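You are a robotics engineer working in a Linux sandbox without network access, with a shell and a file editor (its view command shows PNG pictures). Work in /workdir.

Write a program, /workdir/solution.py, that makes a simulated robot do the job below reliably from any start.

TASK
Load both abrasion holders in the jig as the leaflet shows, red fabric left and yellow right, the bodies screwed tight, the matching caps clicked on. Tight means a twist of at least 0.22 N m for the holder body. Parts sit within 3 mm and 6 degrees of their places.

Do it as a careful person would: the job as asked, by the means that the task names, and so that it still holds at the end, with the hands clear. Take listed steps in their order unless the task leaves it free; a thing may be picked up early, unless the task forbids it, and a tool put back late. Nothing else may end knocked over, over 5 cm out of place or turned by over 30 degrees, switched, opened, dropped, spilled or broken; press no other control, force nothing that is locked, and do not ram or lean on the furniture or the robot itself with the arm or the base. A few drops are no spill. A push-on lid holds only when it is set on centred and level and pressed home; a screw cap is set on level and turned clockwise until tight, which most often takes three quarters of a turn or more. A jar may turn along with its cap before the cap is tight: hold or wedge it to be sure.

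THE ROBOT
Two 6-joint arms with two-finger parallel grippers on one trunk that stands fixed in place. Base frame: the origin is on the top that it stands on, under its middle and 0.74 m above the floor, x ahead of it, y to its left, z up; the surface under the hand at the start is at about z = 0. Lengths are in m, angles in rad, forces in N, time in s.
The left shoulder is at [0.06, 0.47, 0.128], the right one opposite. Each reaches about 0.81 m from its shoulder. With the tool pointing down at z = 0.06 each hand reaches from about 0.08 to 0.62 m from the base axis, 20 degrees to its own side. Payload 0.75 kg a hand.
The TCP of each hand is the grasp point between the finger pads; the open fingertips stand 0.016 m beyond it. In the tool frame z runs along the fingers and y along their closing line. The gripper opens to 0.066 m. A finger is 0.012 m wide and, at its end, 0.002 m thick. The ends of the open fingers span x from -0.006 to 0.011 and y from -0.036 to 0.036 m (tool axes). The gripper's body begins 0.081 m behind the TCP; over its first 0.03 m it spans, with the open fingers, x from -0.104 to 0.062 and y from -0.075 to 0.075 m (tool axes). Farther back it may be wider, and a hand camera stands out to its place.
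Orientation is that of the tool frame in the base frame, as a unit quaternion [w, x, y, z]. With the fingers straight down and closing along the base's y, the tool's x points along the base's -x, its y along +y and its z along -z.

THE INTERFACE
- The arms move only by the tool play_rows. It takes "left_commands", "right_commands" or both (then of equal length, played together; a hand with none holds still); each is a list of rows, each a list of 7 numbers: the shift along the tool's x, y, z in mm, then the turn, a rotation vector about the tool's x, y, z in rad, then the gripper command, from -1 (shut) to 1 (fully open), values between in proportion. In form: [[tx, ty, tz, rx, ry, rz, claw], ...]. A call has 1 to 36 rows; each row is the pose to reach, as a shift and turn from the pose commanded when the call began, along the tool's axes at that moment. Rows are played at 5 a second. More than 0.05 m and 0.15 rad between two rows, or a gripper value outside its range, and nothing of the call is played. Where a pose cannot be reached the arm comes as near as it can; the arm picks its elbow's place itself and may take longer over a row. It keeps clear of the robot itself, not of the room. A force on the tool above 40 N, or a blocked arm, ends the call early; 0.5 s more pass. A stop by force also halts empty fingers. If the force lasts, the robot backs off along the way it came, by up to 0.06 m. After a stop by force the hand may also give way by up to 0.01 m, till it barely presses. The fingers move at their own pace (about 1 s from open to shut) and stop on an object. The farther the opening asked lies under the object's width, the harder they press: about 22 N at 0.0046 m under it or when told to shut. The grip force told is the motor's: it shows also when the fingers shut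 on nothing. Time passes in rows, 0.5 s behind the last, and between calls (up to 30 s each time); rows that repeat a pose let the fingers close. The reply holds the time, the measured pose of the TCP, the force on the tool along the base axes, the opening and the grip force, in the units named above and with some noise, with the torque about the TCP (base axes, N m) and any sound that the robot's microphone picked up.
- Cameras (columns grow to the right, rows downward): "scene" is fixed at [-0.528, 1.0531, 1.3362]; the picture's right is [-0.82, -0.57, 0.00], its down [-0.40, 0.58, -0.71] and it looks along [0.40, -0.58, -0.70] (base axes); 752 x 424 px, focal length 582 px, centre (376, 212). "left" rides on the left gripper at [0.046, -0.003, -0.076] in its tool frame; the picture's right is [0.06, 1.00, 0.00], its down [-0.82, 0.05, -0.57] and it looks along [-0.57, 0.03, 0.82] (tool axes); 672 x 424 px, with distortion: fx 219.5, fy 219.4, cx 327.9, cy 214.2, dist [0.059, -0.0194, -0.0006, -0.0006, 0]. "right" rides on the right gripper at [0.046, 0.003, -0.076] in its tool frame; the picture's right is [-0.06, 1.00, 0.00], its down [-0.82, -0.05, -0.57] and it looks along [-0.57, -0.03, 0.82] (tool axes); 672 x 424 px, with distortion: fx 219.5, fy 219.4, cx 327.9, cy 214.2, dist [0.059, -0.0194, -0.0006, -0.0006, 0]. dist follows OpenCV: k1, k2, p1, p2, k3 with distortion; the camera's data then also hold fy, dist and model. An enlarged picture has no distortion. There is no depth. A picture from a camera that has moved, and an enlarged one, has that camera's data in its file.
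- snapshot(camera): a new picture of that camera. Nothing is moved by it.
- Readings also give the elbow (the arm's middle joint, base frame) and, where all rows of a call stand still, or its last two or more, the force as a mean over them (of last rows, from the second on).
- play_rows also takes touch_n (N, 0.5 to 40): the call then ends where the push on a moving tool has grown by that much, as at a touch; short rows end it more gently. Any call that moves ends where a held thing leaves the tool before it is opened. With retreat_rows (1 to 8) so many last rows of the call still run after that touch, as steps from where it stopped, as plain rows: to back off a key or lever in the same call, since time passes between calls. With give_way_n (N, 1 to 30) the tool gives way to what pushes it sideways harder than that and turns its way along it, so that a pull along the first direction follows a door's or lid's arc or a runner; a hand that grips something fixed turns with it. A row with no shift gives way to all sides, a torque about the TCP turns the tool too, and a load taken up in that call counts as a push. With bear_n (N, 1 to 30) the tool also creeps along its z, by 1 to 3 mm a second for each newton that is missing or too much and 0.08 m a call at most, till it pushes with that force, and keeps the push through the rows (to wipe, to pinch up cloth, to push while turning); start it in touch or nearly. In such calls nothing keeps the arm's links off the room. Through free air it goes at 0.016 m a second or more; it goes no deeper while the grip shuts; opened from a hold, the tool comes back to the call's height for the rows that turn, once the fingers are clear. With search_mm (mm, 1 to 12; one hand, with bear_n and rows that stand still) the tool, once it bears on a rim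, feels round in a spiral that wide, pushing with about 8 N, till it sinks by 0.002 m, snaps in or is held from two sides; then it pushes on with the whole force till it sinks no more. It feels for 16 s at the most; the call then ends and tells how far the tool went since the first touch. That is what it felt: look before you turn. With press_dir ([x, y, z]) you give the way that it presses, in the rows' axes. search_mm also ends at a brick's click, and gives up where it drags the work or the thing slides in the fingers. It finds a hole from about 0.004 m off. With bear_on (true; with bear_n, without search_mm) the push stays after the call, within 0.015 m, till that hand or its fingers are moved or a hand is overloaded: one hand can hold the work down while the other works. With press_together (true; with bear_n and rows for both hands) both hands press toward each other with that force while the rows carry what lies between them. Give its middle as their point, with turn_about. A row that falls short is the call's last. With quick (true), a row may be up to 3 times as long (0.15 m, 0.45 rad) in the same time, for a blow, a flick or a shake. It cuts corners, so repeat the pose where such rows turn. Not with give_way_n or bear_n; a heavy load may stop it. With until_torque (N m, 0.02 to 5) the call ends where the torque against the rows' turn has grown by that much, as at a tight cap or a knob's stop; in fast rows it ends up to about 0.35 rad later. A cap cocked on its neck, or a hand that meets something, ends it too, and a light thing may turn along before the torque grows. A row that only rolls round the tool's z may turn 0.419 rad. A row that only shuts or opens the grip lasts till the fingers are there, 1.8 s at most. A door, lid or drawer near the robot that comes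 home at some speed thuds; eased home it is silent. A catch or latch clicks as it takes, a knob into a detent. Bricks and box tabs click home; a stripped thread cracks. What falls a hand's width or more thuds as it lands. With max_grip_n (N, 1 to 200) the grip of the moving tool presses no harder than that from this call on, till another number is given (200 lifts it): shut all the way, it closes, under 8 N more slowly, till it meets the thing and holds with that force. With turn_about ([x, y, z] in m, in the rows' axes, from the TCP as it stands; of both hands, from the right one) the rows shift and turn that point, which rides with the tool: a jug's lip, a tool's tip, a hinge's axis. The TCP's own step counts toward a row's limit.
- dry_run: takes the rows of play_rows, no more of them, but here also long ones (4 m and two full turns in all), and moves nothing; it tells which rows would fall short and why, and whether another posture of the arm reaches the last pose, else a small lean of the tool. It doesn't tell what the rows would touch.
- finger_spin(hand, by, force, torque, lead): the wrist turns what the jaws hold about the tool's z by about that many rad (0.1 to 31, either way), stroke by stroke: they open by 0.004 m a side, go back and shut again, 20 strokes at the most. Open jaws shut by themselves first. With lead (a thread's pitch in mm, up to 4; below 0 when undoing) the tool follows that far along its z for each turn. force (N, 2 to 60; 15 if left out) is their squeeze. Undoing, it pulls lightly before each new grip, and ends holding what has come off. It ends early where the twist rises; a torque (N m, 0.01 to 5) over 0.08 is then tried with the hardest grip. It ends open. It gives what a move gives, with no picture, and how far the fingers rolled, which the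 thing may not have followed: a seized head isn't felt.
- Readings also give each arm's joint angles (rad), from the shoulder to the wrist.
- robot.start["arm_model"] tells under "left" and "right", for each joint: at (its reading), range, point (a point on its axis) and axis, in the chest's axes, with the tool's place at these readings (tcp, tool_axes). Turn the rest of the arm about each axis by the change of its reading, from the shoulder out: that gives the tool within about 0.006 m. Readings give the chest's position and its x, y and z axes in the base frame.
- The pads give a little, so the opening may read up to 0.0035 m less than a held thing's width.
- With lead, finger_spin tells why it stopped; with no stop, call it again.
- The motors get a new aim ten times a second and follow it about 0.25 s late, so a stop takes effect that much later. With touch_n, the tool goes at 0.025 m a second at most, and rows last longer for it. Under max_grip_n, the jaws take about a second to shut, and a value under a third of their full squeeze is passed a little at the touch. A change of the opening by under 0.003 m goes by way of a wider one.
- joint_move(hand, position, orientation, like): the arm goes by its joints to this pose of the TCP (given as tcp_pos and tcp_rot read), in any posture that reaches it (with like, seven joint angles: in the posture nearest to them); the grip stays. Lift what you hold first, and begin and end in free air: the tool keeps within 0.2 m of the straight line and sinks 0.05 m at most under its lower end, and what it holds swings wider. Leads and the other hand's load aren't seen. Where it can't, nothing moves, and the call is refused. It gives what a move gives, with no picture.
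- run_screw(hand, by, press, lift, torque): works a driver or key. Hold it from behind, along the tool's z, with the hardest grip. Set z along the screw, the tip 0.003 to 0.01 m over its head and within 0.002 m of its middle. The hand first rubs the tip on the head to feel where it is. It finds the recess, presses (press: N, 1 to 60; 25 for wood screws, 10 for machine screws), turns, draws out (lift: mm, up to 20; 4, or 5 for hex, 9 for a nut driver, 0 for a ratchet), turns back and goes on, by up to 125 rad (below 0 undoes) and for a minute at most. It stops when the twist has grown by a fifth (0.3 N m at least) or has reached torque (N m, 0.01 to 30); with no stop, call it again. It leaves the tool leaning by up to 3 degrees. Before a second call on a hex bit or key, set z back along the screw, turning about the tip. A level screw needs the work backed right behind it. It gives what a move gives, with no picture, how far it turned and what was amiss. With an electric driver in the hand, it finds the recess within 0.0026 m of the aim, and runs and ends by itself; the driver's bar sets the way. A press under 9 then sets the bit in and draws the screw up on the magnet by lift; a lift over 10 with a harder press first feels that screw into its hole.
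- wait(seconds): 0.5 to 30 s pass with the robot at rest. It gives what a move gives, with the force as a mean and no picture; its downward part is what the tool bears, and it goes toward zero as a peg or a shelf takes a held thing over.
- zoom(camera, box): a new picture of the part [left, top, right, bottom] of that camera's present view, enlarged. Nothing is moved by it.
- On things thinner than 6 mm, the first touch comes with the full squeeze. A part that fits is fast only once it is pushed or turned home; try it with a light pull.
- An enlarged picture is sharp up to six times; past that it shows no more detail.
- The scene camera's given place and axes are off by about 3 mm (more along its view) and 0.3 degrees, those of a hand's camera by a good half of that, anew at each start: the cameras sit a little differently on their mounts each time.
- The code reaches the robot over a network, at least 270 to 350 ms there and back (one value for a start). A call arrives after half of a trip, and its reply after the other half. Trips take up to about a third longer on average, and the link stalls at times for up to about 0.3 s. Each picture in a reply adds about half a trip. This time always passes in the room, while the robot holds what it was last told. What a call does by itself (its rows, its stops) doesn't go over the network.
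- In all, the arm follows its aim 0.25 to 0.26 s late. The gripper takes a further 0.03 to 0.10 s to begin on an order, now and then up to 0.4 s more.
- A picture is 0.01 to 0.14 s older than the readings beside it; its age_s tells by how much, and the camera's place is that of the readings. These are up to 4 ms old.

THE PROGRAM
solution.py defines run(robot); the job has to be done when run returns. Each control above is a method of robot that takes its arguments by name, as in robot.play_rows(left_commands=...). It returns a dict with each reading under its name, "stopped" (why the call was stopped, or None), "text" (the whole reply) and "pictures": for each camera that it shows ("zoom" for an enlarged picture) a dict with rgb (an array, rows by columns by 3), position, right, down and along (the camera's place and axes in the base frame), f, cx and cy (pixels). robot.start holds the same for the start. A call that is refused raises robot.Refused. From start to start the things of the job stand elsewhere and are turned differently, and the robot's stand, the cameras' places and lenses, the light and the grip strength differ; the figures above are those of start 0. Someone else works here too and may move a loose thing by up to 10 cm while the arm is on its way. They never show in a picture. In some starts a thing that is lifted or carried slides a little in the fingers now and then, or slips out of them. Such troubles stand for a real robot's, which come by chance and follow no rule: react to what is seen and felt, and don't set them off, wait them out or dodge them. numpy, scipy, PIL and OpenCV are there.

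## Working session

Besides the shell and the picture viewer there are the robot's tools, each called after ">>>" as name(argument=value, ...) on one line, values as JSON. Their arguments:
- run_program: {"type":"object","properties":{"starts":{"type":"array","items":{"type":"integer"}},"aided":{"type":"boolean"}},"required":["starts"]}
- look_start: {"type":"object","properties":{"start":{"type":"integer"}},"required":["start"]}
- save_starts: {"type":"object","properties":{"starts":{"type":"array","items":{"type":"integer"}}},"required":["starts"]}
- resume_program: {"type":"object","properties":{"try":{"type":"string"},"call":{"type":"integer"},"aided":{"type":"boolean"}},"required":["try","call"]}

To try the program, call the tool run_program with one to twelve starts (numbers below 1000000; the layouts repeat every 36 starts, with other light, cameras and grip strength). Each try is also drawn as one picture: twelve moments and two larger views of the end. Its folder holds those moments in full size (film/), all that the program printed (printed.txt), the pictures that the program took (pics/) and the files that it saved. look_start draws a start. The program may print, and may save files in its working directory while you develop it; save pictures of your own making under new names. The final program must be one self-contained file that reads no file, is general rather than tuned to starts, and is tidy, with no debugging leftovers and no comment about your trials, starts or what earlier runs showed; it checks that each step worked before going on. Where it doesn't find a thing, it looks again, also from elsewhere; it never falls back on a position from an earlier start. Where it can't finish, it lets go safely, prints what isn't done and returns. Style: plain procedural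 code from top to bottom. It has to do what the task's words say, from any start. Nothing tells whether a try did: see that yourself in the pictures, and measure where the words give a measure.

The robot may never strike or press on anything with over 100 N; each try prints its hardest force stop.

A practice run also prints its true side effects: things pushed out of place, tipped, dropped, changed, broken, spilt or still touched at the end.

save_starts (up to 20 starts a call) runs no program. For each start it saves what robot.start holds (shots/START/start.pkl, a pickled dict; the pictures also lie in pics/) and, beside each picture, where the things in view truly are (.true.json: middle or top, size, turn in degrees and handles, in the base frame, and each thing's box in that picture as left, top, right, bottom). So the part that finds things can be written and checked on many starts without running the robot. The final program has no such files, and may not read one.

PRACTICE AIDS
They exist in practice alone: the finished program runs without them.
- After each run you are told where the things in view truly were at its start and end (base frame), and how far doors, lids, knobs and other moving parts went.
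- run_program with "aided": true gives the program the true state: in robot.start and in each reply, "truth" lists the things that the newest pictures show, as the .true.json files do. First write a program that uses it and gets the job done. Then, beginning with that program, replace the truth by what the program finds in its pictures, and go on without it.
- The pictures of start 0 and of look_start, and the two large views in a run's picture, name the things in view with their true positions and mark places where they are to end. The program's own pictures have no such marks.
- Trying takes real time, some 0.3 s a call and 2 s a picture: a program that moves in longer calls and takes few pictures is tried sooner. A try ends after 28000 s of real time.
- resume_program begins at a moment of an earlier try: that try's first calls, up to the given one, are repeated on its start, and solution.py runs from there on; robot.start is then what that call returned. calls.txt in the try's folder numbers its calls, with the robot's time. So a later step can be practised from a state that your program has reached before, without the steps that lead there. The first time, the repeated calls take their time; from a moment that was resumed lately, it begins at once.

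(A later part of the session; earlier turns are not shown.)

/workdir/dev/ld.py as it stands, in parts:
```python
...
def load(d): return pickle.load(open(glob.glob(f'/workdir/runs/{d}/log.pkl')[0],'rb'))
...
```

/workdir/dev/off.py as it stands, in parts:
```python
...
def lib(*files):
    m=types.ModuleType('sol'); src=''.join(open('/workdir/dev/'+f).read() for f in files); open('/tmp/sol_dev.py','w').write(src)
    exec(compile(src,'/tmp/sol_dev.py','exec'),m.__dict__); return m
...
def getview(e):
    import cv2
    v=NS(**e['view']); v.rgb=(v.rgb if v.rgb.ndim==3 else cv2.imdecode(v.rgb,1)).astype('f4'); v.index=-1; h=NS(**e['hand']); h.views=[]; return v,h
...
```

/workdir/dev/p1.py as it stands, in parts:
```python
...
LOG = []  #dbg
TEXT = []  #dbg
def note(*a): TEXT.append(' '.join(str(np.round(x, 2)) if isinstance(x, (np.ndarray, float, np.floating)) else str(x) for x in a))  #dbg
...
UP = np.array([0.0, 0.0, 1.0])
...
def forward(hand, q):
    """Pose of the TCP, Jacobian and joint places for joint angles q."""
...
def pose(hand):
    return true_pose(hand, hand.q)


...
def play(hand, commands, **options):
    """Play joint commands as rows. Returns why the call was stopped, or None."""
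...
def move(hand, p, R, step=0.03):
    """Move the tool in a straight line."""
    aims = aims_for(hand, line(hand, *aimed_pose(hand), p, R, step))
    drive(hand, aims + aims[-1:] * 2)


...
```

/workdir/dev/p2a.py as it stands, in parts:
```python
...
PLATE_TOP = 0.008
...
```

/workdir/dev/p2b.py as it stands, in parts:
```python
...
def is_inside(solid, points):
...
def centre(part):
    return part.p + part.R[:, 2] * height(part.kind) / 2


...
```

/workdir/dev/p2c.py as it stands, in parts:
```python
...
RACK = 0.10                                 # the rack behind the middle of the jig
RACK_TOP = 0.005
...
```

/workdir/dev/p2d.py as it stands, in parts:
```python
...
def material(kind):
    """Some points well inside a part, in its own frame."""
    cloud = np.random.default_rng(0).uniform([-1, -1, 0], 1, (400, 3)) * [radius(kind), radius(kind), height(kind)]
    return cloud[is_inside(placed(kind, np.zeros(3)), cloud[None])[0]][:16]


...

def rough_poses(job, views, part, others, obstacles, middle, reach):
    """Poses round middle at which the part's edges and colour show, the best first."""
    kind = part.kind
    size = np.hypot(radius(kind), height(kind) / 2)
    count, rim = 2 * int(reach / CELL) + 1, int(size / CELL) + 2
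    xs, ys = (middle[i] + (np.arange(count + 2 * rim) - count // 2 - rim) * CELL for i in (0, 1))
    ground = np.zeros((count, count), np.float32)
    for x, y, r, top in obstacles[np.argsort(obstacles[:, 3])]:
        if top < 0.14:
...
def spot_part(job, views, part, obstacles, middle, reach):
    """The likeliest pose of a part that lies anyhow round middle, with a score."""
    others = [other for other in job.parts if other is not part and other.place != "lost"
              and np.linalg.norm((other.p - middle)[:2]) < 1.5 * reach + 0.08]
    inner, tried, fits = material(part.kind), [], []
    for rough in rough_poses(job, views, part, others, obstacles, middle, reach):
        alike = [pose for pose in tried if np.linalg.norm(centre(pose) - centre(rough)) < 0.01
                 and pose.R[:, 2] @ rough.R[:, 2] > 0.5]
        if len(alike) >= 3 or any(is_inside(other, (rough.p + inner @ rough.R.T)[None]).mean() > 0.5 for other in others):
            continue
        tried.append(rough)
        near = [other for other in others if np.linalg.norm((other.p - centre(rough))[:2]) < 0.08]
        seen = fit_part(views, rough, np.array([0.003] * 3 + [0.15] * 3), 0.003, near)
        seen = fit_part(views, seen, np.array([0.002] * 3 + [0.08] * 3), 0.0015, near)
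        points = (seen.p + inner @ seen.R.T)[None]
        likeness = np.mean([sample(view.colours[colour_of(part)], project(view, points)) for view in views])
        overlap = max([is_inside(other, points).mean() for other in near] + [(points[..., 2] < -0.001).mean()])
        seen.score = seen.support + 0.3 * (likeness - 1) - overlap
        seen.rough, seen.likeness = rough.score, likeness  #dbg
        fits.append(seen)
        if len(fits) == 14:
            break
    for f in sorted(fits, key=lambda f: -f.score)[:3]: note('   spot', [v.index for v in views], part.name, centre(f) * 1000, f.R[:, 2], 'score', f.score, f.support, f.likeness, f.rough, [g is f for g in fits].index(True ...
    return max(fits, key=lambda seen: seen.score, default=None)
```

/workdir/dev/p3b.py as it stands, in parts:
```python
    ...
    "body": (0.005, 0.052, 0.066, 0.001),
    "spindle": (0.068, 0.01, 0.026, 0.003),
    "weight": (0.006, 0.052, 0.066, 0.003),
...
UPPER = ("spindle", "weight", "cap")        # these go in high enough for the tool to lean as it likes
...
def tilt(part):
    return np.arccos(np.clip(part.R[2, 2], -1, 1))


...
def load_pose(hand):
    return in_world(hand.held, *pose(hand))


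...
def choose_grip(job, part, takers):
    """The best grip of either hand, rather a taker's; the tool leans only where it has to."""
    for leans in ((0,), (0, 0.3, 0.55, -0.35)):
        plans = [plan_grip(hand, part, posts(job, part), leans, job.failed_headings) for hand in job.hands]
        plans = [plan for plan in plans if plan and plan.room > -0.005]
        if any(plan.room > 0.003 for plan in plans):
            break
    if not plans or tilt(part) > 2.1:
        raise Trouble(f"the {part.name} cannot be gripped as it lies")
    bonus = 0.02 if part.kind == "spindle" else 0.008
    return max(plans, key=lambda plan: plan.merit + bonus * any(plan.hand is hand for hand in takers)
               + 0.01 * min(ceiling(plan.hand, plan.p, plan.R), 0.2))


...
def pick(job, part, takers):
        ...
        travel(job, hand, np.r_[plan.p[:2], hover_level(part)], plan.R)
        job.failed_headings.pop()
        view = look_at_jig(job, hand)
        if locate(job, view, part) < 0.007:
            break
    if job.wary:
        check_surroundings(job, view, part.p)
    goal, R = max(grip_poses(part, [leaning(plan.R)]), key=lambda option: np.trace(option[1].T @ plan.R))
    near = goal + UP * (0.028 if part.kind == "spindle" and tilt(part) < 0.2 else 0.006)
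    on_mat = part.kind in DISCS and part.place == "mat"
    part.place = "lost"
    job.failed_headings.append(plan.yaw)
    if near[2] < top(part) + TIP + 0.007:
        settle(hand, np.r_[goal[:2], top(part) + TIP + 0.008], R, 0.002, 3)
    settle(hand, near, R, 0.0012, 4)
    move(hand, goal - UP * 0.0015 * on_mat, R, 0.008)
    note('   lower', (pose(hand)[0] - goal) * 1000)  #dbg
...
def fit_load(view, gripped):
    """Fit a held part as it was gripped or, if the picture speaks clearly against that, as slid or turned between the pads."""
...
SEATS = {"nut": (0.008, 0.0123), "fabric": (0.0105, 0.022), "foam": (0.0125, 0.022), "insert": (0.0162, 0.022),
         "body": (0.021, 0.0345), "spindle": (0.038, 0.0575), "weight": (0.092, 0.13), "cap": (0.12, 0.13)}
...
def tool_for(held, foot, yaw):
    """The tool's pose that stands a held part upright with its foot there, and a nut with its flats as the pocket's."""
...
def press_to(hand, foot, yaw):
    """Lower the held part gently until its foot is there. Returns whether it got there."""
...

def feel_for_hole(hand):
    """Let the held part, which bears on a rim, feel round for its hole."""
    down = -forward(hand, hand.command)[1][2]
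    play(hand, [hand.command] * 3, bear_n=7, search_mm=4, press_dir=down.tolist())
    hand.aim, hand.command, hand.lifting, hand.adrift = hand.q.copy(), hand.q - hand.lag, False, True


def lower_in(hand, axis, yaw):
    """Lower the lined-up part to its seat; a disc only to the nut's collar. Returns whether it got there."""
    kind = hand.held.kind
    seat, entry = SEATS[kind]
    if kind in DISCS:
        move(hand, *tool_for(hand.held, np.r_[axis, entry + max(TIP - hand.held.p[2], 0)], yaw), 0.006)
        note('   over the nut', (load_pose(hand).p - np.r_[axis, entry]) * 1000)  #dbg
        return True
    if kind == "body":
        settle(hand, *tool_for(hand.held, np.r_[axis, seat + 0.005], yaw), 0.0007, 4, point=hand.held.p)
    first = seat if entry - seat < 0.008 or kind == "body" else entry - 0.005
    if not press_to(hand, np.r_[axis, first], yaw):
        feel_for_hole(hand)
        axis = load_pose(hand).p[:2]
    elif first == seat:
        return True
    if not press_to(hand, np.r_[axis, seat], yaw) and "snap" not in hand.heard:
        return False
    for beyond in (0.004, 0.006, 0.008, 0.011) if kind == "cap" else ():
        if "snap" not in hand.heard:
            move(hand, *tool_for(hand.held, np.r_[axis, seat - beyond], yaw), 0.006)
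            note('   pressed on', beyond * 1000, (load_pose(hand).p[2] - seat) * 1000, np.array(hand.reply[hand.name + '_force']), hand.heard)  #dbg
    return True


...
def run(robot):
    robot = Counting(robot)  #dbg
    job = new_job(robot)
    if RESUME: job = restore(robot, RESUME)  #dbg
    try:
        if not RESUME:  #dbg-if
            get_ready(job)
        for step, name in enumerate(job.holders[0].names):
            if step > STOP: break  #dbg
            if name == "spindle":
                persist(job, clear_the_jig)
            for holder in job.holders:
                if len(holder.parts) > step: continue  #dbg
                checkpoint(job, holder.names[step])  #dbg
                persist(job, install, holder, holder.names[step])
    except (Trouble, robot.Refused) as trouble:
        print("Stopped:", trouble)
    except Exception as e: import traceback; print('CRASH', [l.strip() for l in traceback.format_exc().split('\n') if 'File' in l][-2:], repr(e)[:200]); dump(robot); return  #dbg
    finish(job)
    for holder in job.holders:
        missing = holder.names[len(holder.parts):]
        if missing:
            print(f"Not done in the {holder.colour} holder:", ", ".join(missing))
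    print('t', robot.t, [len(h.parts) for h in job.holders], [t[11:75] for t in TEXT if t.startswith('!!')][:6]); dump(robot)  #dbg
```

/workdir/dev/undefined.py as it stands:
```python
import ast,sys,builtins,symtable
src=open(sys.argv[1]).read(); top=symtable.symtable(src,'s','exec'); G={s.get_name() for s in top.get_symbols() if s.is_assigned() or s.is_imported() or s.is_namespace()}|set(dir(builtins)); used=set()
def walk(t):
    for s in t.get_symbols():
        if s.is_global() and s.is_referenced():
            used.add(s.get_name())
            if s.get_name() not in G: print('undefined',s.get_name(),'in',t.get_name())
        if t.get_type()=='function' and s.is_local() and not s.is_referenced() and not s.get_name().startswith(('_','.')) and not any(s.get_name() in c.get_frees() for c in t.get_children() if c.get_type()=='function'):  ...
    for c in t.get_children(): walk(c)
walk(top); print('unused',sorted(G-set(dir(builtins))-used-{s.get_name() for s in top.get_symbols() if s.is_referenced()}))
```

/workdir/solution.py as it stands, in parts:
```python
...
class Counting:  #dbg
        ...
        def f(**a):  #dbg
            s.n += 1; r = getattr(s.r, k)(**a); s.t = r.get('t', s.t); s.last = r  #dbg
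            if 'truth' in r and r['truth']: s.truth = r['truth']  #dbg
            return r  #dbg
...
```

```bash
cd /workdir/dev; cat p2a.py dbg.py off.py show.py
```

```text
# ---------------------------------------------------------------- pictures

def camera_pose(hand, q):
    p, R = true_pose(hand, q)
    return (p + R @ (hand.mount + hand.mount_shift + hand.calibration[14:17]),
            R @ turn(hand.calibration[11:14]) @ hand.mount_axes)


def look(hand, box=None):
    """A new picture of the hand's camera, or an enlarged part of it, with the camera's true pose."""
    reply = hand.robot.snapshot(camera=hand.name) if box is None else hand.robot.zoom(camera=hand.name, box=box)
    picture = reply["pictures"][hand.name if box is None else "zoom"]
    R = picture_axes(picture) @ hand.mount_axes.T
    hand.q = joints_read(hand, picture["position"] - R @ hand.mount, R, hand.q)
    view = SimpleNamespace(rgb=picture["rgb"].astype(np.float32), q=hand.q, width=hand.width, **lens(picture))
    view.p, view.R = camera_pose(hand, view.q)
    view.tool, view.load = pose(hand), [load_pose(hand)] if hand.load else []
    LOG.append(dict(kind='pic', h=hand.name, view=dict(vars(view), rgb=cv2.imencode('.png', picture['rgb'], [cv2.IMWRITE_PNG_COMPRESSION, 1])[1]), hand={k: v for k, v in vars(hand).items() if k not in ('robot', 'views', 'reply', 'load')}, t=hand.reply['t'], truth=getattr(hand.robot, 'truth', None)))  #dbg
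    view.index = len(LOG) - 1  #dbg
    return view


def look_closely(hand, middle, size):
    """An enlarged picture of a ball of this radius round middle."""
    p, R = camera_pose(hand, hand.q)
    camera = SimpleNamespace(p=p, R=R, **hand.lens)
    whole = np.array(camera.size)
    part = whole * np.clip(2.6 * size * camera.focus[0] / ((middle - p) @ R[:, 2]) / whole[1], 1 / 3, 0.8)
    corner = np.clip(project(camera, middle) - part / 2, 0, whole - part)
    return look(hand, [int(v) for v in (*corner, *(corner + part))])


def project(view, points):
    local = (points - view.p) @ view.R
    depth = np.maximum(local[..., 2], 1e-3)
    x, y = local[..., 0] / depth, local[..., 1] / depth
    k1, k2, p1, p2 = view.dist[:4]
    r2 = np.minimum(x * x + y * y, 3.6)
    radial = 1 + k1 * r2 + k2 * r2 * r2
    return view.centre + view.focus * np.stack([x * radial + 2 * p1 * x * y + p2 * (r2 + 2 * x * x),
                                                y * radial + p1 * (r2 + 2 * y * y) + 2 * p2 * x * y], -1)


def sample(image, pixels, outside=0.0):
    """Image values at a two-dimensional array of pixel places."""
    return cv2.remap(image, (pixels - 0.5).astype(np.float32), None, cv2.INTER_LINEAR,
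                     borderMode=cv2.BORDER_CONSTANT, borderValue=(outside,) * 3)


def blueness(view):
    return view.rgb[..., 2] - 0.5 * (view.rgb[..., 0] + view.rgb[..., 1])


# ---------------------------------------------------------------- the jig as a calibration target

POCKET = 0.05                   # each pocket from the middle of the jig
PLATE_TOP = 0.008


def hexagon(apothem, yaw=0.0):
    angles = yaw + np.pi / 6 + np.arange(6) * np.pi / 3
    return np.c_[np.cos(angles), np.sin(angles)] * apothem / np.cos(np.pi / 6)


def rectangle(x0, x1, half_width):
    return np.array([[x0, -half_width], [x1, -half_width], [x1, half_width], [x0, half_width]])


def prism_outline(corners, low, high, eye, hollow=False, spacing=0.004):
    """Points, tangents and outward normals of a prism's outline as seen from eye."""
    points, tangents, normals = [], [], []
    for a, b in zip(corners, np.roll(corners, -1, 0)):
        along = unit(b - a)
        normal = np.array([along[1], -along[0]]) * (-1 if hollow else 1)
        z = low if (eye[:2] - a) @ normal > 0 else high
        count = max(3, int(np.linalg.norm(b - a) / spacing))
        for s in (np.arange(count) + 0.8) / (count + 0.6):
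            points.append([*(a + (b - a) * s), z])
            tangents.append([*along, 0])
            normals.append([*normal, 0])
    return np.array(points), np.array(tangents), np.array(normals)


def jig_edges(jig, eye):
    """Edges of the jig's blue: points, tangents and normals that lead out of the blue."""
    eye = eye - jig
    outlines = [prism_outline(rectangle(-0.05, 0.0397, 0.0947), 0.002, 0.0066, eye)]
    dark = [prism_outline(rectangle(-0.048, -0.0388, 0.05), PLATE_TOP, PLATE_TOP, eye)]
    for y in (POCKET, -POCKET):
        dark.append(prism_outline(hexagon(0.03035) + [0, y], PLATE_TOP, 0.0123, eye))
        dark.append(prism_outline(hexagon(0.0258) + [0, y], PLATE_TOP, 0.01115, eye, hollow=True))
    outlines += [(points, tangents, -normals) for points, tangents, normals in dark]
    points, tangents, normals = (np.concatenate(column) for column in zip(*outlines))
    return points + jig, tangents, normals


def edge_profiles(view, image, points, tangents, normals, width):
    """Steps of the image across edges, within width pixels: pixels, normals, offsets and steps."""
    pixels = project(view, points)
    along = unit(project(view, points + tangents * 1e-4) - pixels)
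    across = np.c_[along[:, 1], -along[:, 0]]
    across *= np.where(((project(view, points + normals * 1e-4) - pixels) * across).sum(1) < 0, -1, 1)[:, None]
    offsets = np.arange(-width - 1.5, width + 1.6, 0.5)
    places = pixels[:, None] + across[:, None] * offsets[None, :, None]
    values = sum(sample(image, places + along[:, None] * k) for k in (-1, 0, 1)) / 3
    return pixels, across, offsets[2:-2], values[:, :-4] - values[:, 4:]


def peaks(offsets, strength, preference=1.0):
    """Offset and height of the best peak in each row of strength."""
    inner = strength[:, 1:-1]
    is_peak = (inner >= strength[:, :-2]) & (inner >= strength[:, 2:])
    best = (np.where(is_peak, strength[:, 1:-1], 0) * preference).argmax(1) + 1
    rows = np.arange(len(best))
    before, at, after = strength[rows, best - 1], strength[rows, best], strength[rows, best + 1]
    shift = np.clip(0.25 * (before - after) / np.minimum(before - 2 * at + after, -1e-6), -0.25, 0.25)
    return offsets[best] + shift, np.where(is_peak[rows, best - 1], at, 0)


def robust_fit(residuals, spread, start, scale, rounds=4):
    """Minimise outlier-proof residuals (pixels) under a prior of this spread about zero."""
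    x = start.copy()
    steps = np.minimum(spread, 1e-3) * 0.01
    for _ in range(rounds):
        r = residuals(x)
        slope = np.stack([(residuals(x + np.eye(len(x))[i] * steps[i]) - r) / steps[i] for i in range(len(x))], 1)
        weights = 1 / (1 + (r / scale) ** 2) / max(scale, 0.6) ** 2
        information = slope.T @ (slope * weights[:, None])
        x = x - np.linalg.solve(information + np.diag(spread ** -2.0), slope.T @ (weights * r) + x / spread ** 2)
    return x, residuals(x), information


def shifted(view, x):
    return SimpleNamespace(**dict(vars(view), p=view.p + x[:3], R=turn(x[3:]) @ view.R))


def in_picture(view, pixels, border=4):
    height, width = view.rgb.shape[:2]
    return (pixels > border).all(-1) & (pixels < [width - border, height - border]).all(-1)


# Outline of a finger as its camera sees it, and three of its edges with their outward normals;
# in millimetres along the tool's axes, y counted from the pad.
FINGER_OUTLINE = np.array([[10.5, 0, 15.3], [21.5, 18.2, -38.7], [28.3, 22.7, -48.2], [26.7, 26.8, -53.4],
                           [23.8, 26.5, -57.8], [19.9, 26, -60.1], [12, 36, -64], [-18, 40, -70],
                           [-18.4, 7.7, -66], [-31.5, 9, -52], [-1.5, 0, 15.3]])
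FINGER_EDGES = np.array([[[10.52, -0.07, 15.28], [-1.48, -0.07, 15.28], [0, -1, 0]],
                         [[-1.48, -0.07, 15.28], [-17.94, 4.55, -30], [0, -1, 0]],
                         [[7.99, 3.07, 15.28], [12.7, 9.93, -5], [1, 0, 0]]])


def finger_points(view, points, side):
    p, R = view.tool
    return p + (points / 1000 + [0, view.width / 2, 0]) * [1, side, 1] @ R.T


def finger_mask(view, margin=4):
    """Where the fingers hide the view."""
    mask = np.zeros(view.rgb.shape[:2], np.float32)
    outline = np.concatenate([np.linspace(a, b, 6) for a, b in zip(FINGER_OUTLINE, np.roll(FINGER_OUTLINE, -1, 0))])
    for side in (1, -1):
        polygon = [np.clip(project(view, finger_points(view, outline, side)), -9000, 9000).astype(np.int32)]
        cv2.fillPoly(mask, polygon, 1)
        cv2.polylines(mask, polygon, True, 1, int(2 * margin * view.focus[0] / 220) + 1)
    return mask


def calibrate_mount(hand, view):
    """Find where the camera truly sits on the hand, from the edges of its open fingers."""
    view = SimpleNamespace(**dict(vars(view), p=hand.mount, R=hand.mount_axes, tool=(np.zeros(3), np.eye(3))))
    shares = np.linspace(0.2, 0.85, 14)[:, None]
    points = np.concatenate([a + (b - a) * shares for a, b, _ in FINGER_EDGES])
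    points = np.concatenate([finger_points(view, points, side) for side in (1, -1)])
    tangents, normals = (np.repeat(np.concatenate([v, v * [1, -1, 1]]), len(shares), 0)
                         for v in (unit(FINGER_EDGES[:, 1] - FINGER_EDGES[:, 0]), FINGER_EDGES[:, 2]))
    x, spread = np.zeros(6), np.array([0.003] * 3 + [1e-5] * 3)
    for width in (12, 8, 5, 3, 2):
        pixels, across, offsets, steps = edge_profiles(shifted(view, x), view.rgb.max(2), points, tangents, normals, width)
        offset, strength = peaks(offsets, -steps)
        good = strength > 15
        found = (pixels + across * offset[:, None])[good]
        x, r, _ = robust_fit(lambda x: ((project(shifted(view, x), points[good]) - found) * across[good]).sum(1),
                             spread, x, max(0.3, width / 5))
    note('   mount', hand.name, x[:3] * 1000, good.mean(), np.median(np.abs(r)))  #dbg
    if (np.abs(r) < 0.6).sum() < 0.7 * len(points):
        return False
    hand.mount_shift = x[:3]
    return True


def fit_jig(view, jig, widths, spread, start=np.zeros(6), covered=0):
    """The camera's pose that makes the jig's edges fit, and how well that is known; None if they do not."""
    blue, hidden = blueness(view), finger_mask(view) + covered
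    x = start
    for width in widths:
        moved = shifted(view, x)
        points, tangents, normals = jig_edges(jig, moved.p)
        pixels, across, offsets, steps = edge_profiles(moved, blue, points, tangents, normals, width)
        offset, strength = peaks(offsets, steps)
        free = in_picture(view, pixels) & (sample(hidden, pixels[None])[0] < 0.1)
        good = free & (strength > 0.25 * np.percentile(blue, 99.7))
        if good.sum() < 40:
            return None
        found = (pixels + across * offset[:, None])[good]
        x, r, information = robust_fit(lambda x: ((project(shifted(view, x), points[good]) - found) * across[good]).sum(1),
                                       spread, x, max(0.35, width / 5))
    share = (np.abs(r) < 0.7).sum() / free.sum()
    note('   jig fit', view.index, x[:3] * 1000, np.degrees(x[3:]), good.sum(), share, np.median(np.abs(r)))  #dbg
    if share < 0.55:
        return None
    moved = shifted(view, x)
    return SimpleNamespace(q=view.q, p=moved.p, R=moved.R, information=information)


def rough_jig_fit(view, jig):
    """Fit the jig in a picture whose pose may be some degrees and centimetres off."""
    blue = np.clip(blueness(view) / 60, -0.3, 1) * (1 - finger_mask(view))
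    inside = jig + [[x, y, PLATE_TOP] for x in np.linspace(-0.046, 0.035, 7) for y in np.linspace(-0.09, 0.09, 13)]
    around = jig + np.array([[x, y, 0] for x in (-0.058, 0.048) for y in np.linspace(-0.1, 0.1, 20)]
                            + [[x, y, 0] for y in (-0.103, 0.103) for x in np.linspace(-0.05, 0.04, 10)])

    def score(x):
        moved = shifted(view, x)
        return (sample(blue, project(moved, inside)[None]).mean()
                - np.maximum(sample(blue, project(moved, around)[None]), 0).mean())

    slides = np.arange(-0.06, 0.061, 0.01)
    x = max((np.array([a, b, 0, 0, 0, 0.0]) for a in slides for b in slides), key=score)
    for size in (2, 2, 1, 1, 1, 0.5, 0.5):
        for axis, step in enumerate((0.003, 0.003, 0.005, 0.02, 0.02, 0.02)):
            change = np.eye(6)[axis] * step * size
            if axis >= 3:
                change[:3] = np.cross(change[3:], view.p + x[:3] - jig)
            x = max((x + change * k for k in (0, -1, 1, -2, 2)), key=score)
    return fit_jig(view, jig, (8, 8, 5, 3, 2, 2), np.array([0.05] * 3 + [0.1] * 3), x)


def recalibrate(hand):
    """Fit the arm's calibration to all its views of the jig."""
    for _ in range(4):
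        matrix = np.diag(CALIBRATION_SPREAD ** -2.0)
        vector = -matrix @ hand.calibration
        for seen in hand.views:
            tcp, tool, jacobian, _ = forward(hand, seen.q + joint_errors(hand, seen.q))
            p, R = camera_pose(hand, seen.q)
            slope = np.zeros((6, len(vector)))
            slope[:3, :6] = jacobian[:3] + np.cross(jacobian[3:].T, tool @ hand.mount).T
            slope[3:, :6] = jacobian[3:]
            slope[:, 6:8] = slope[:, 1:3] * (np.array(levers(hand, seen.q)) - [0.45, 0.28])
            slope[:3, 8:11], slope[3:, 11:14], slope[:3, 14:17] = np.eye(3), tool, tool
            miss = np.r_[seen.p - p + hand.trim, turn_vector(seen.R @ R.T)]
            weight = np.linalg.inv(np.linalg.inv(seen.information) + np.diag([0.0002] * 3 + [0.001] * 3) ** 2)
            weight = weight / np.sqrt(1 + miss @ weight @ miss / 30)
            matrix += slope.T @ weight @ slope
            vector += slope.T @ weight @ miss
        hand.calibration = hand.calibration + np.linalg.solve(matrix, vector)
    note('   cal', hand.name, hand.calibration * 1000)  #dbg


def ground_map(view, image, z, area, cell):
    """The picture drawn on the level z; rows run along x and columns along y."""
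    x, y = np.meshgrid(np.arange(area[0], area[1], cell), np.arange(area[2], area[3], cell), indexing="ij")
    return sample(image, project(view, np.stack([x, y, np.full_like(x, z)], -1)))


def spot_jig(view):
    """Middle of a blue patch of the jig's size, or None."""
    area, cell = (0.05, 0.55, -0.35, 0.35), 0.003
    blue = ground_map(view, (blueness(view) > 35).astype(np.float32), PLATE_TOP, area, cell)
    score = 2 * cv2.boxFilter(blue, -1, (61, 29), normalize=False) - cv2.boxFilter(blue, -1, (81, 49), normalize=False)
    row, column = np.unravel_index(score.argmax(), score.shape)
    if score[row, column] < 0.45 * 61 * 29:
        return None
    return np.array([area[0] + row * cell + 0.005, area[2] + column * cell, 0.0])
import copy, os  #dbg
class Counting:  #dbg
    def __init__(s, r, n=0): s.r, s.n, s.start, s.Refused, s.t = r, n, r.start, r.Refused, 0  #dbg
    def __getattr__(s, k):  #dbg
        def f(**a):  #dbg
            s.n += 1; r = getattr(s.r, k)(**a); s.t = r.get('t', s.t); s.last = r  #dbg
            if 'truth' in r and r['truth']: s.truth = r['truth']  #dbg
            return r  #dbg
        return f  #dbg
def checkpoint(job, label):  #dbg
    robot = job.hands[0].robot; note('== checkpoint', robot.n, label, 't', robot.t)  #dbg
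    for h in job.hands: h.robot = None  #dbg
    pickle.dump(job, open(f'ck{robot.n}.pkl', 'wb')); dump(robot, False)  #dbg
    for h in job.hands: h.robot = robot  #dbg
def restore(robot, path):  #dbg
    job = pickle.load(open(path, 'rb')); robot.n = int(path.split('ck')[-1][:-4])  #dbg
    for h in job.hands: h.robot = robot  #dbg
    return job  #dbg
"""offline helpers"""
import os; os.environ['OMP_NUM_THREADS']='1'; os.environ['OPENBLAS_NUM_THREADS']='1'
import sys,glob,json
from ld import *
import types
def lib(*files):
    m=types.ModuleType('sol'); src=''.join(open('/workdir/dev/'+f).read() for f in files); open('/tmp/sol_dev.py','w').write(src)
    exec(compile(src,'/tmp/sol_dev.py','exec'),m.__dict__); return m
from types import SimpleNamespace as NS
def getview(e):
    import cv2
    v=NS(**e['view']); v.rgb=(v.rgb if v.rgb.ndim==3 else cv2.imdecode(v.rgb,1)).astype('f4'); v.index=-1; h=NS(**e['hand']); h.views=[]; return v,h
def truth(s):
    T={}
    for f in glob.glob(f'/workdir/shots/{s}/pics/*.true.json'):
        for t in json.load(open(f))['things']: T[(t['name'],tuple(t['centre']))]=t
    return list(T.values())
def overlay(S,v,parts,k=2,size=330,gamma=.6,others=()):
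    import cv2
    im=(255*(v.rgb/255)**gamma).astype('u1'); im=cv2.resize(im,None,fx=k,fy=k,interpolation=cv2.INTER_CUBIC)
    for part,col in zip(parts,[(255,0,0),(0,255,255),(255,0,255),(0,0,255)]*5):
        P,_=S.part_edges(part,v.p,others); U=S.project(v,part.p+P@part.R.T)*k
        for q in U: cv2.circle(im,(int(q[0]),int(q[1])),1,col,-1)
    x,y=(S.project(v,parts[0].p+parts[0].R[:,2]*S.height(parts[0].kind)/2)*k).astype(int)
    if size is None: return im
    x=int(np.clip(x,size,im.shape[1]-size)); y=int(np.clip(y,size,max(size,im.shape[0]-size)))
    return im[y-size:y+size,x-size:x+size]
"""show.py RUN idx... [full]: pictures with the fits made in them (start pose red, fit cyan; last two fits)"""
from off import *
import cv2
S=lib('p1.py','p2a.py','p2b.py')
L=load(sys.argv[1])['log']; ims=[]
sel=sys.argv[2:]; full='full' in sel; plain='plain' in sel
for i in [int(a) for a in sel if a.isdigit()]:
    e=L[i]; v,h=getview(e); fits=[] if plain else e.get('fits',[])
    im=(255*(v.rgb/255)**.8).astype('u1'); k=1 if full else 2
    im=cv2.resize(im,None,fx=k,fy=k,interpolation=cv2.INTER_CUBIC); c=np.array(im.shape[1::-1])/2
    if fits:
        f=max(fits,key=lambda f:f['fit'].support) if not full else None
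        for f in ([f] if f else fits):
            v.p,v.R=f['pose']; part=f['fit']; P,_=S.part_edges(part,v.p,f['args'][2]); W=part.p+P@part.R.T; U=S.project(v,W[W[:,2]>f['args'][5]])*k
            for q in U: cv2.circle(im,(int(q[0]),int(q[1])),k-1,(0,255,255),-1)
            if len(U): c=U.mean(0)
    if not full:
        if v.focus[0]>240: im=cv2.resize(im,None,fx=480/im.shape[0],fy=480/im.shape[0],interpolation=cv2.INTER_AREA); c=np.array(im.shape[1::-1])/2
        x=int(np.clip(c[0],240,im.shape[1]-240)); y=int(np.clip(c[1],240,im.shape[0]-240)); im=im[y-240:y+240,x-240:x+240]
    im=np.ascontiguousarray(im); cv2.putText(im,str(i),(5,25),0,.9,(255,255,0),2); ims.append(im)
sheet(ims,min(len(ims),2 if full else 4),scale=1 if full else .8)
```

```bash
cd /workdir/runs; for r in 015_start0 015_start7 017_start0 018_start0 018_start12; do echo $r; ls -l --time-style=full-iso $r | awk '{print $7,$9,$5}' | sort | sed -n '2p;$p'; tail -1 $r/calls.txt | cut -c1-100; done; grep -v "settle\|jig fit\|trim\|disc \|   cal" 018_start1/notes.txt | tail -42 | cut -c1-220; du -sh /workdir/runs; df -h /workdir | tail -1
```

```text
015_start0
00:00:00.000000000 calls.txt 11991
21:45:46.751318654 film 4096
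557 1364.1 s snapshot
015_start7
00:00:00.000000000 calls.txt 4407
21:32:52.595291973 film 4096
212 531.3 s snapshot
017_start0
00:00:00.000000000 calls.txt 2498
23:04:36.703481669 film 4096
124 266.2 s snapshot
018_start0
00:00:00.000000000 calls.txt 11991
23:29:45.303533662 film 4096
561 1300.3 s play_rows
018_start12
00:00:00.000000000 calls.txt 12206
23:30:44.987535719 film 4096
568 1373.6 s play_rows
   held 489 weight 0.87 [-0.13 -0.17  0.05  4.95  0.05 -1.23]
   lined up 1 [ 0.1  -0.49 -0.87]
   pressed [ 0.09  0.38 -2.49] [1.8 3.3 0.7] 
   pressed [ 0.28  0.15 -1.18] [1.8 7.7 9.1] 
   truth [('loading weight', [-8.0, -51.0], [0.092, 0.116], 0)]
   inspect 494 weight 0.82 [ 0.17 -0.1  -0.   -0.    0.    0.02]
   spindle top 495 0.6 [-0.04  0.1  -0.    0.   -0.   -0.  ]
== checkpoint 500 red cap t 1117.3
pick left red cap [156.62  60.97   0.  ] yaw -1.57 -0.0 room 14.05 t 1117.3
   seen 498 red cap 0.86 [-0.96 -1.06  0.26] [0. 0. 1.]
   lower [ 0.21 -0.23  0.46]
   gripped red cap 16.7 20.5 [ 0.51  0.07 -0.34]
set in left red cap 1 yaw -0.87 0.0 t 1142.4
   held 506 cap 0.86 [ 1.62  0.21 -0.03  6.84 -0.02 -6.97]
   held 509 cap 0.85 [ 1.6   0.27 -0.03  4.67 -0.02 -6.29]
   held 513 cap 0.86 [ 1.63  0.23 -0.03  4.84 -0.03 -5.42]
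   lined up 2 [-0.61 -0.51 -0.74]
   pressed [ 1.38  0.68 -2.16] [ 0.7 -2.   4.8] 
   reply 516 1161.5 ['heard: snap']
   pressed [ 0.84  0.2  -0.38] [ 2.1 -2.1 11.5] heard: snap
   truth [('red marker cap', [-9.0, 49.0], [0.12, 0.136], 0)]
   inspect 518 red cap 0.79 [-0.53  0.17 -0.    0.   -0.    0.  ]
== checkpoint 523 yellow cap t 1164.7
pick left yellow cap [214.25 275.89   0.12] yaw -0.87 -0.0 room 29.88 t 1164.7
   seen 520 yellow cap 0.82 [ 0.09 -0.14  0.11] [-0. -0.  1.]
   lower [ 0.67 -0.2   1.19]
   gripped yellow cap 17.0 21.4 [0.58 0.09 0.7 ]
set in left yellow cap -1 yaw 0.87 0.0 t 1181.1
   held 528 cap 0.73 [  0.67   0.02  -0.24   0.2   -0.29 -18.61]
   held 532 cap 0.66 [ 0.57  0.17 -0.21 -2.16 -0.24  0.25]
   slid? 0.77 [-0.67 -0.18  2.07] 0.13
   held 536 cap 0.76 [-0.04 -0.01 -0.02  0.36 -0.07 -1.09]
   lined up 2 [ 0.4   1.03 -1.66]
   pressed [ 0.9   0.11 -4.17] [ 1.3 -3.8  3.2] 
   pressed [ 1.63 -0.65 -2.98] [ 1.9 -9.   9.9] 
   pressed on 4.0 -3.17 [  2.9 -13.1  14.9] 
   pressed on 6.0 -2.87 [  3.3 -11.9  15.8] 
   pressed on 8.0 -2.88 [  3.6 -12.   15.9] 
   reply 543 1210.9 ['heard: snap']
   pressed on 11.0 -3.38 [  4.3 -11.1  17.7] heard: snap
   truth [('yellow marker cap', [-9.0, -51.0], [0.12, 0.136], 0)]
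   inspect 545 yellow cap 0.83 [ 0.19 -0.25 -0.   -0.    0.    0.  ]
2.1G	/workdir/runs
/dev/vda        252G  3.6G   78G   5% /
```

```bash
cd /workdir/runs; grep -v "settle\|jig fit\|trim\|disc \|   cal" 018_start12/notes.txt | grep -n "checkpoint" | tail -3;  grep -v "settle\|jig fit\|trim\|disc \|   cal" 018_start12/notes.txt | awk '/checkpoint.*spindle/{f=1} f' | head -60 | cut -c1-200
```

```text
126:== checkpoint 264 body t 567.9
152:== checkpoint 344 body t 791.0
178:== checkpoint 423 spindle t 1000.7
== checkpoint 423 spindle t 1000.7
pick right spindle [359. -21.   5.] yaw 1.05 -0.0 room 18.23 t 1000.7
   seen 420 spindle 0.72 [ 0.64 -0.07  0.  ] [0.   0.01 1.  ]
   lower [ 0.33 -0.03 -0.45]
   gripped spindle 9.1 23.5 [ 0.34 -0.74 -1.32]
set in right spindle 1 yaw -0.87 0.0 t 1018.4
   held 428 spindle 0.47 [ 0.69  1.17  0.51  1.25  0.35 -3.35]
   slid? 0.76 [ 0.75  0.36 -9.92] -0.3
   held 433 spindle 0.71 [ 0.51  0.23 -0.17  5.04  1.22  2.38]
   lined up 1 [-0.7   0.27 -0.46]
   pressed [-0.19  0.71 -1.6 ] [-0.5  2.2  3.8] 
   pressed [0.34 0.74 0.52] [-3.  -5.3  3.7] 
   truth []
   inspect 440 spindle 0.31 [ 0.35 -0.46 -0.   -0.   -0.    0.  ]
   truth []
   inspect 443 spindle 0.25 [-0.98  0.06  0.   -0.    0.   -0.  ]
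   truth []
   inspect 446 spindle 0.22 [-0.38  1.65 -0.    0.   -0.    0.  ]
!! trouble the spindle does not sit as it should
   spot [451, 453, 455] spindle [215.55 -43.13   7.17] [0.   1.   0.01] score 0.75 0.79 0.85 0.57 2
   spot [451, 453, 455] spindle [215.55 -43.13   7.17] [0.   1.   0.01] score 0.75 0.79 0.85 0.57 3
   spot [451, 453, 455] spindle [215.54 -49.77   7.24] [0.   1.   0.01] score 0.73 0.75 0.94 0.52 10
   spot [459, 462, 465] spindle [214.89 -50.86   7.16] [ 0.01  1.   -0.  ] score 0.58 0.59 0.96 0.74 0
   spot [459, 462, 465] spindle [214.89 -50.86   7.16] [ 0.01  1.   -0.  ] score 0.58 0.59 0.96 0.74 1
   spot [459, 462, 465] spindle [215.02 -50.98   6.41] [ 0.01 -1.   -0.02] score 0.55 0.57 0.92 0.69 2
found spindle loose [214.89 -50.86   7.16] [ 0.01  1.   -0.  ] []
!! trouble the spindle cannot be gripped as it lies
survey 16 [('weight', 132, -89, 3.9), ('yellow cap', 157, -13, 3.9), ('red cap', 416, -199, 2.7), ('weight', 195, 342, 1.0)]
!! trouble the spindle cannot be gripped as it lies
survey 16 [('weight', 132, -90, 4.0), ('yellow cap', 157, -13, 3.8), ('red cap', 415, -199, 3.4), ('weight', 195, 342, 1.0)]
!! trouble the spindle cannot be gripped as it lies
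survey 16 [('weight', 132, -90, 4.0), ('yellow cap', 157, -13, 3.8), ('red cap', 415, -199, 3.3), ('weight', 195, 342, 1.0)]
!! trouble the spindle cannot be gripped as it lies
survey 16 [('weight', 131, -90, 4.0), ('yellow cap', 157, -13, 2.9), ('red cap', 415, -199, 2.7), ('weight', 195, 342, 1.5)]
!! trouble the spindle cannot be gripped as it lies
survey 16 [('weight', 132, -90, 4.0), ('yellow cap', 158, -11, 3.8), ('red cap', 415, -199, 2.5), ('weight', 195, 342, 1.0)]
!! trouble the spindle cannot be gripped as it lies
```

```bash
cd /workdir/dev; python show.py 018_start12 428 433 plain full >/dev/null; cp /tmp/m.png /tmp/m1.png; cat t12.py mkheld.py; cat ld.py
```

```text
"""held benchmark: t12.py half [kinds]"""
from t13 import *
import time
S=lib('p1.py','p2a.py','p2b.py','p2c.py','p2d.py','p3a.py','p3b.py')
HH=pickle.load(open('held.pkl','rb')); rng=np.random.default_rng(0); E={}
kinds=sys.argv[2:]
for o in HH[int(sys.argv[1])::2]:
    kind=o['fit'].kind
    if kinds and kind not in kinds: continue
    H=[q for q in HH if q['fit'].kind==kind]
    if o['t']['tilt']>8 and kind!='spindle': continue
    v,h=getview(o['e']); v.p,v.R=o['pose']; v.tool=p,R=o['tool']
    T=true_part(o,H); c=(S.centre(T)-p)@R
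    if kind=='spindle' and abs(S.leaning(R))>.05: continue
    for slide in (0,1,1):
        d=rng.normal(size=3)*[.0008,0,.0006]+slide*rng.uniform(-1,1,3)*[.008,0,.0005 if kind in S.DISCS else .005]
        g=S.placed(kind,c+d+[0,0,TH[kind]/2],np.diag([-1.,1,-1]))
        if kind=='spindle': g.p[0]+=.022*np.radians(o['t']['tilt'])
        if slide: A=S.turn([0,rng.normal()*.1,0]); pv=np.array([.004,0,S.TIP]); g=S.placed(kind,pv+A@(g.p-pv),A@g.R)
        t0=time.process_time(); f=S.fit_load(v,g); dt=time.process_time()-t0
        err=(f.p-T.p)@R
        E.setdefault((kind,slide),[]).append([*err*1000,np.degrees(np.arccos(min(1,f.R[:,2]@T.R[:,2]))),f.support,dt])
for k in sorted(E):
    A=np.array(E[k]); bad=np.abs(A[:,:3]).max(1)>2.5
    print(k,len(A),'med',np.round(np.median(A,0),2),'p90',np.round(np.percentile(np.abs(A[:,:4]),90,0),1),'bad',np.round(A[bad][:,[0,2,3,4]],1).tolist(),'minsup',A[~bad,4].min().round(2))
"""collect held pictures with truth -> /tmp/held.pkl"""
from off import *
import pickle
S=lib('p1.py','p2a.py','p2b.py')
W={'nut':'nut','fabric':'fabric','foam':'foam','insert':'insert','body':'body','spindle':'spindle','weight':'weight','cap':'cap'}
out=[]
for run in sys.argv[1:]:
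    L=load(run)['log']
    ck=sorted(glob.glob(f'/workdir/runs/{run}/ck*.pkl'))
    job=pickle.load(open(ck[0],'rb'))
    s=int(run.split('start')[1])
    sp=[t['centre'] for t in truth(s%36) if 'spindle' in t['name']]
    tj=np.r_[np.mean(sp,0)[:2]-[0.1,0],0]
    off=job.jig-tj
    for i,e in enumerate(L):
        if e['kind']=='pic' and e.get('fits') and e['view'].get('load') and e['view']['focus'][0]>240 and e['truth']:
            fs=e['fits']; f=fs[0]['fit']
            if len(fs)>1 and fs[1]['fit'].support>fs[0]['fit'].support+.08: f=fs[1]['fit']
            T=[t for t in e['truth'] if f.kind in t['name']]
            if not T: continue
            t=min(T,key=lambda t:np.hypot(*(np.array(t['centre'][:2])+off[:2]-f.p[:2])))
            c=np.array(t['centre'])+off
            out.append(dict(run=run,i=i,e={k:e[k] for k in('view','hand')},start=fs[0]['start'],fit=f,pose=fs[0]['pose'],tool=fs[0]['tool'],centre=c,t=t))
pickle.dump(out,open('/workdir/dev/held.pkl','wb'))
for o in out:
    f=o['fit']; R=o['tool'][1]; p=o['tool'][0]
    d=(f.p+f.R[:,2]*S.height(f.kind)/2-o['centre'])@R*1000
    o['d']=d
    tp=(o['centre']-p)@R*1000
    yaw=np.degrees(S.wrap(np.arctan2(f.R[1,0],f.R[0,0])-np.radians(o['t']['yaw']-30),np.pi/3)) if f.kind=='nut' else 0
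    if np.abs(d).max()>1.8 or abs(yaw)>3: print(o['run'],o['i'],f.kind,'err',np.round(d,1),'true in tool',np.round(tp,1),'yaw',round(yaw),'tilt',o['t']['tilt'],'sup',round(f.support,2))
for k in W:
    D=np.array([o['d'] for o in out if o['fit'].kind==k])
    if len(D): print(k,len(D),np.round(np.median(D,0),2),np.round(1.48*np.median(np.abs(D-np.median(D,0)),0),2))
import pickle, numpy as np, glob
from PIL import Image
def load(d): return pickle.load(open(glob.glob(f'/workdir/runs/{d}/log.pkl')[0],'rb'))
def sheet(ims,cols,path='/tmp/m.png',scale=1):
    import cv2
    ims=[cv2.resize(i,None,fx=scale,fy=scale,interpolation=cv2.INTER_AREA) if scale!=1 else i for i in ims]
    H=max(i.shape[0] for i in ims); W=max(i.shape[1] for i in ims)
    rows=-(-len(ims)//cols); o=np.zeros((rows*H,cols*W,3),np.uint8)
    for k,i in enumerate(ims): o[k//cols*H:k//cols*H+i.shape[0],k%cols*W:k%cols*W+i.shape[1]]=i
    Image.fromarray(o).save(path)
```

View /tmp/m1.png

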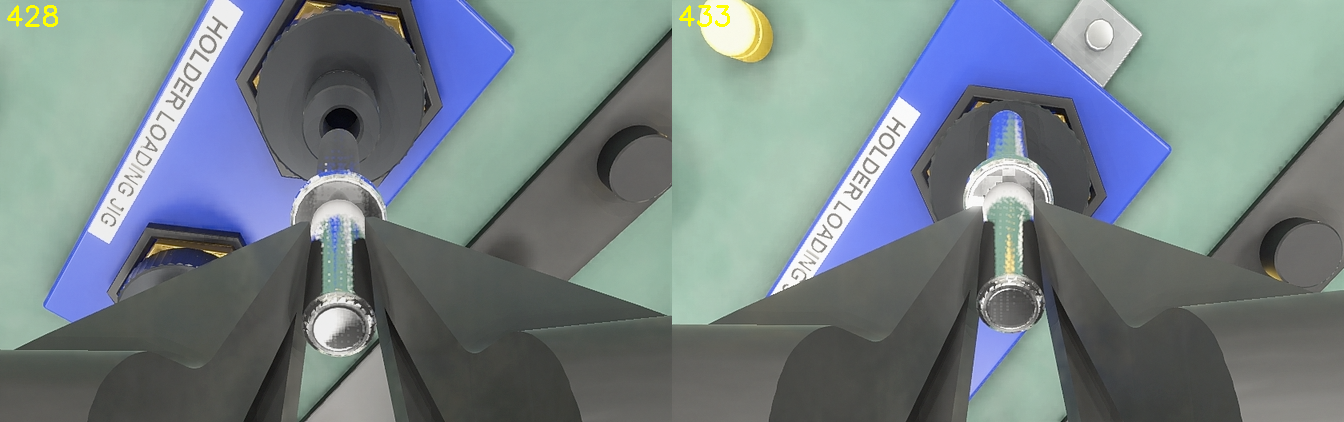

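```bash
cd /workdir/dev; python - <<'EOF'
import re
def sub(f,a,b,n=1):
    s=open(f).read(); assert s.count(a)>=1,(f,a); open(f,'w').write(s.replace(a,b) if n==0 else s.replace(a,b,n))
sub('p3b.py','"spindle": (0.068, 0.01, 0.026, 0.003)','"spindle": (0.0575, 0.01, 0.034, 0.003)')
sub('p3b.py','near = goal + UP * (0.028 if part.kind == "spindle" and tilt(part) < 0.2 else 0.006)','near = goal + UP * 0.006')
sub('p3b.py','''    if not plans or tilt(part) > 2.1:
        raise''','''    if not plans or tilt(part) > 2.1:
        part.place = "lost" if part.place == "loose" else part.place
        raise''')
sub('p3b.py','''    if not press_to(hand, np.r_[axis, first], yaw):
        feel_for_hole(hand)
        axis = load_pose(hand).p[:2]
    elif first == seat:
        return True
    if not press_to(hand, np.r_[axis, seat], yaw) and "snap" not in hand.heard:
        return False
    for beyond in (0.004, 0.006, 0.008, 0.011) if kind == "cap" else ():
        if "snap" not in hand.heard:
            move(hand, *tool_for(hand.held, np.r_[axis, seat - beyond], yaw), 0.006)
            note('   pressed on', beyond * 1000, (load_pose(hand).p[2] - seat) * 1000, np.array(hand.reply[hand.name + '_force']), hand.heard)  #dbg
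    return True
''','''    if not press_to(hand, np.r_[axis, first], yaw):
        feel_for_hole(hand, 7)
        axis = load_pose(hand).p[:2]
    elif first == seat:
        return True
    seated = "snap" in hand.heard or press_to(hand, np.r_[axis, seat], yaw)
    if kind == "cap":
        return click_on(hand, axis, yaw)
    return seated or kind in UPPER and load_pose(hand).p[2] < entry - 0.011
''')
sub('p3b.py','''def feel_for_hole(hand):
    """Let the held part, which bears on a rim, feel round for its hole."""
    down = -forward(hand, hand.command)[1][2]
    play(hand, [hand.command] * 3, bear_n=7, search_mm=4, press_dir=down.tolist())
    hand.aim, hand.command, hand.lifting, hand.adrift = hand.q.copy(), hand.q - hand.lag, False, True
''','''def feel_for_hole(hand, force):
    """Let the held part, which bears on a rim, feel round for its hole."""
    down = -forward(hand, hand.command)[1][2]
    play(hand, [hand.command] * 3, bear_n=force, search_mm=4, press_dir=down.tolist())
    hand.aim, hand.command, hand.lifting, hand.adrift = hand.q.copy(), hand.q - hand.lag, False, True


def click_on(hand, axis, yaw):
    """Press the held cap down, harder and harder, until it is heard to snap on. Returns whether it did."""
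    for beyond in (0.005, 0.008, 0.011, 0.014):
        if "snap" not in hand.heard:
            move(hand, *tool_for(hand.held, np.r_[axis, SEATS["cap"][0] - beyond], yaw), 0.006)
            note('   pressed on', beyond * 1000, (load_pose(hand).p - np.r_[axis, 0.12]) * 1000, np.array(hand.reply[hand.name + '_force']), hand.heard)  #dbg
    if "snap" not in hand.heard:
        feel_for_hole(hand, 16)
    return "snap" in hand.heard
''')
sub('p2d.py','''def rough_poses(''','''def is_sunk(job, points):
    """Which points lie inside the table, the jig's plate or the rack's."""
    x, y, z = np.moveaxis(points - job.jig, -1, 0)
    level = np.select([(abs(x + 0.005) < 0.045) & (abs(y) < 0.095), (abs(x - RACK) < 0.02) & (abs(y) < 0.185)],
                      [PLATE_TOP, RACK_TOP], 0.0)
    return z < level - 0.001


def rough_poses(''')
sub('p2d.py','''        if len(alike) >= 3 or any(is_inside(other, (rough.p + inner @ rough.R.T)[None]).mean() > 0.5 for other in others):
            continue''','''        if len(alike) >= 3 or overlap(rough, others) > 0.5:
            continue''')
sub('p2d.py','''    inner, tried, fits = material(part.kind), [], []
''','''    inner, tried, fits = material(part.kind), [], []

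    def overlap(pose, solids):
        points = (pose.p + inner @ pose.R.T)[None]
        return np.any([is_sunk(job, points)] + [is_inside(solid, points) for solid in solids], 0).mean()

''')
sub('p2d.py','''        overlap = max([is_inside(other, points).mean() for other in near] + [(points[..., 2] < -0.001).mean()])
        seen.score = seen.support + 0.3 * (likeness - 1) - overlap''','''        seen.score = seen.support + 0.3 * (likeness - 1) - overlap(seen, near)''')
sub('p3b.py',"    print('t', robot.t, [len","    print('t', robot.t, 'cpu', int(time.process_time()), 'wall', int(time.time() - T0), [len")
sub('p1.py',"TEXT = []  #dbg","TEXT = []; T0 = time.time()  #dbg")
EOF
python build.py; python undefined.py ../solution.py; python - <<'EOF'
from off import *
S=lib('p1.py','p2a.py','p2b.py','p2c.py','p2d.py','p3a.py','p3b.py')
L=load('018_start12')['log']
for i in (428,433):
    e=L[i]; v,h=getview(e); v.tool=e['fits'][0]['tool']; v.p,v.R=e['fits'][0]['pose']
    g=L[428]['gripped']; f=S.fit_load(v,g); print(f.support,np.round(f.p*1000,1),np.round(f.R[:,2],3),[(t['centre'],t['tilt']) for t in e['truth'] if 'spindle' in t['name']], np.round(S.centre(f)*1000,1),S.TEXT)
EOF
```

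```text
2183 lines
unused local p0 in rows_for
unused local R0 in rows_for
unused local claw in rows_for
unused local steps in robust_fit
unused local tcp in recalibrate
unused local rays in is_hidden
unused local angle in part_edges
unused local at in shifts
unused local angles in part_shapes
unused local r in part_shapes
unused local angles in disc_on_rack
unused local job in rough_poses
unused local others in rough_poses
unused local zs in rough_poses
unused local points in spot_part
unused local hand in posts
unused local hand in straightening
unused local p in straightening
unused local hubs in plan_route
unused local level in plan_route
undefined part in top
unused local leans in grip_poses
unused local leans in choose_grip
unused local size in plan_stopover
unused local hold in fetch
unused local holder in hover_over
unused local aside in hover_over
unused local robot in new_job
unused ['copy', 'os', 'run']Traceback (most recent call last):
  File "<stdin>", line 6, in <module>
KeyError: 'gripped'
```

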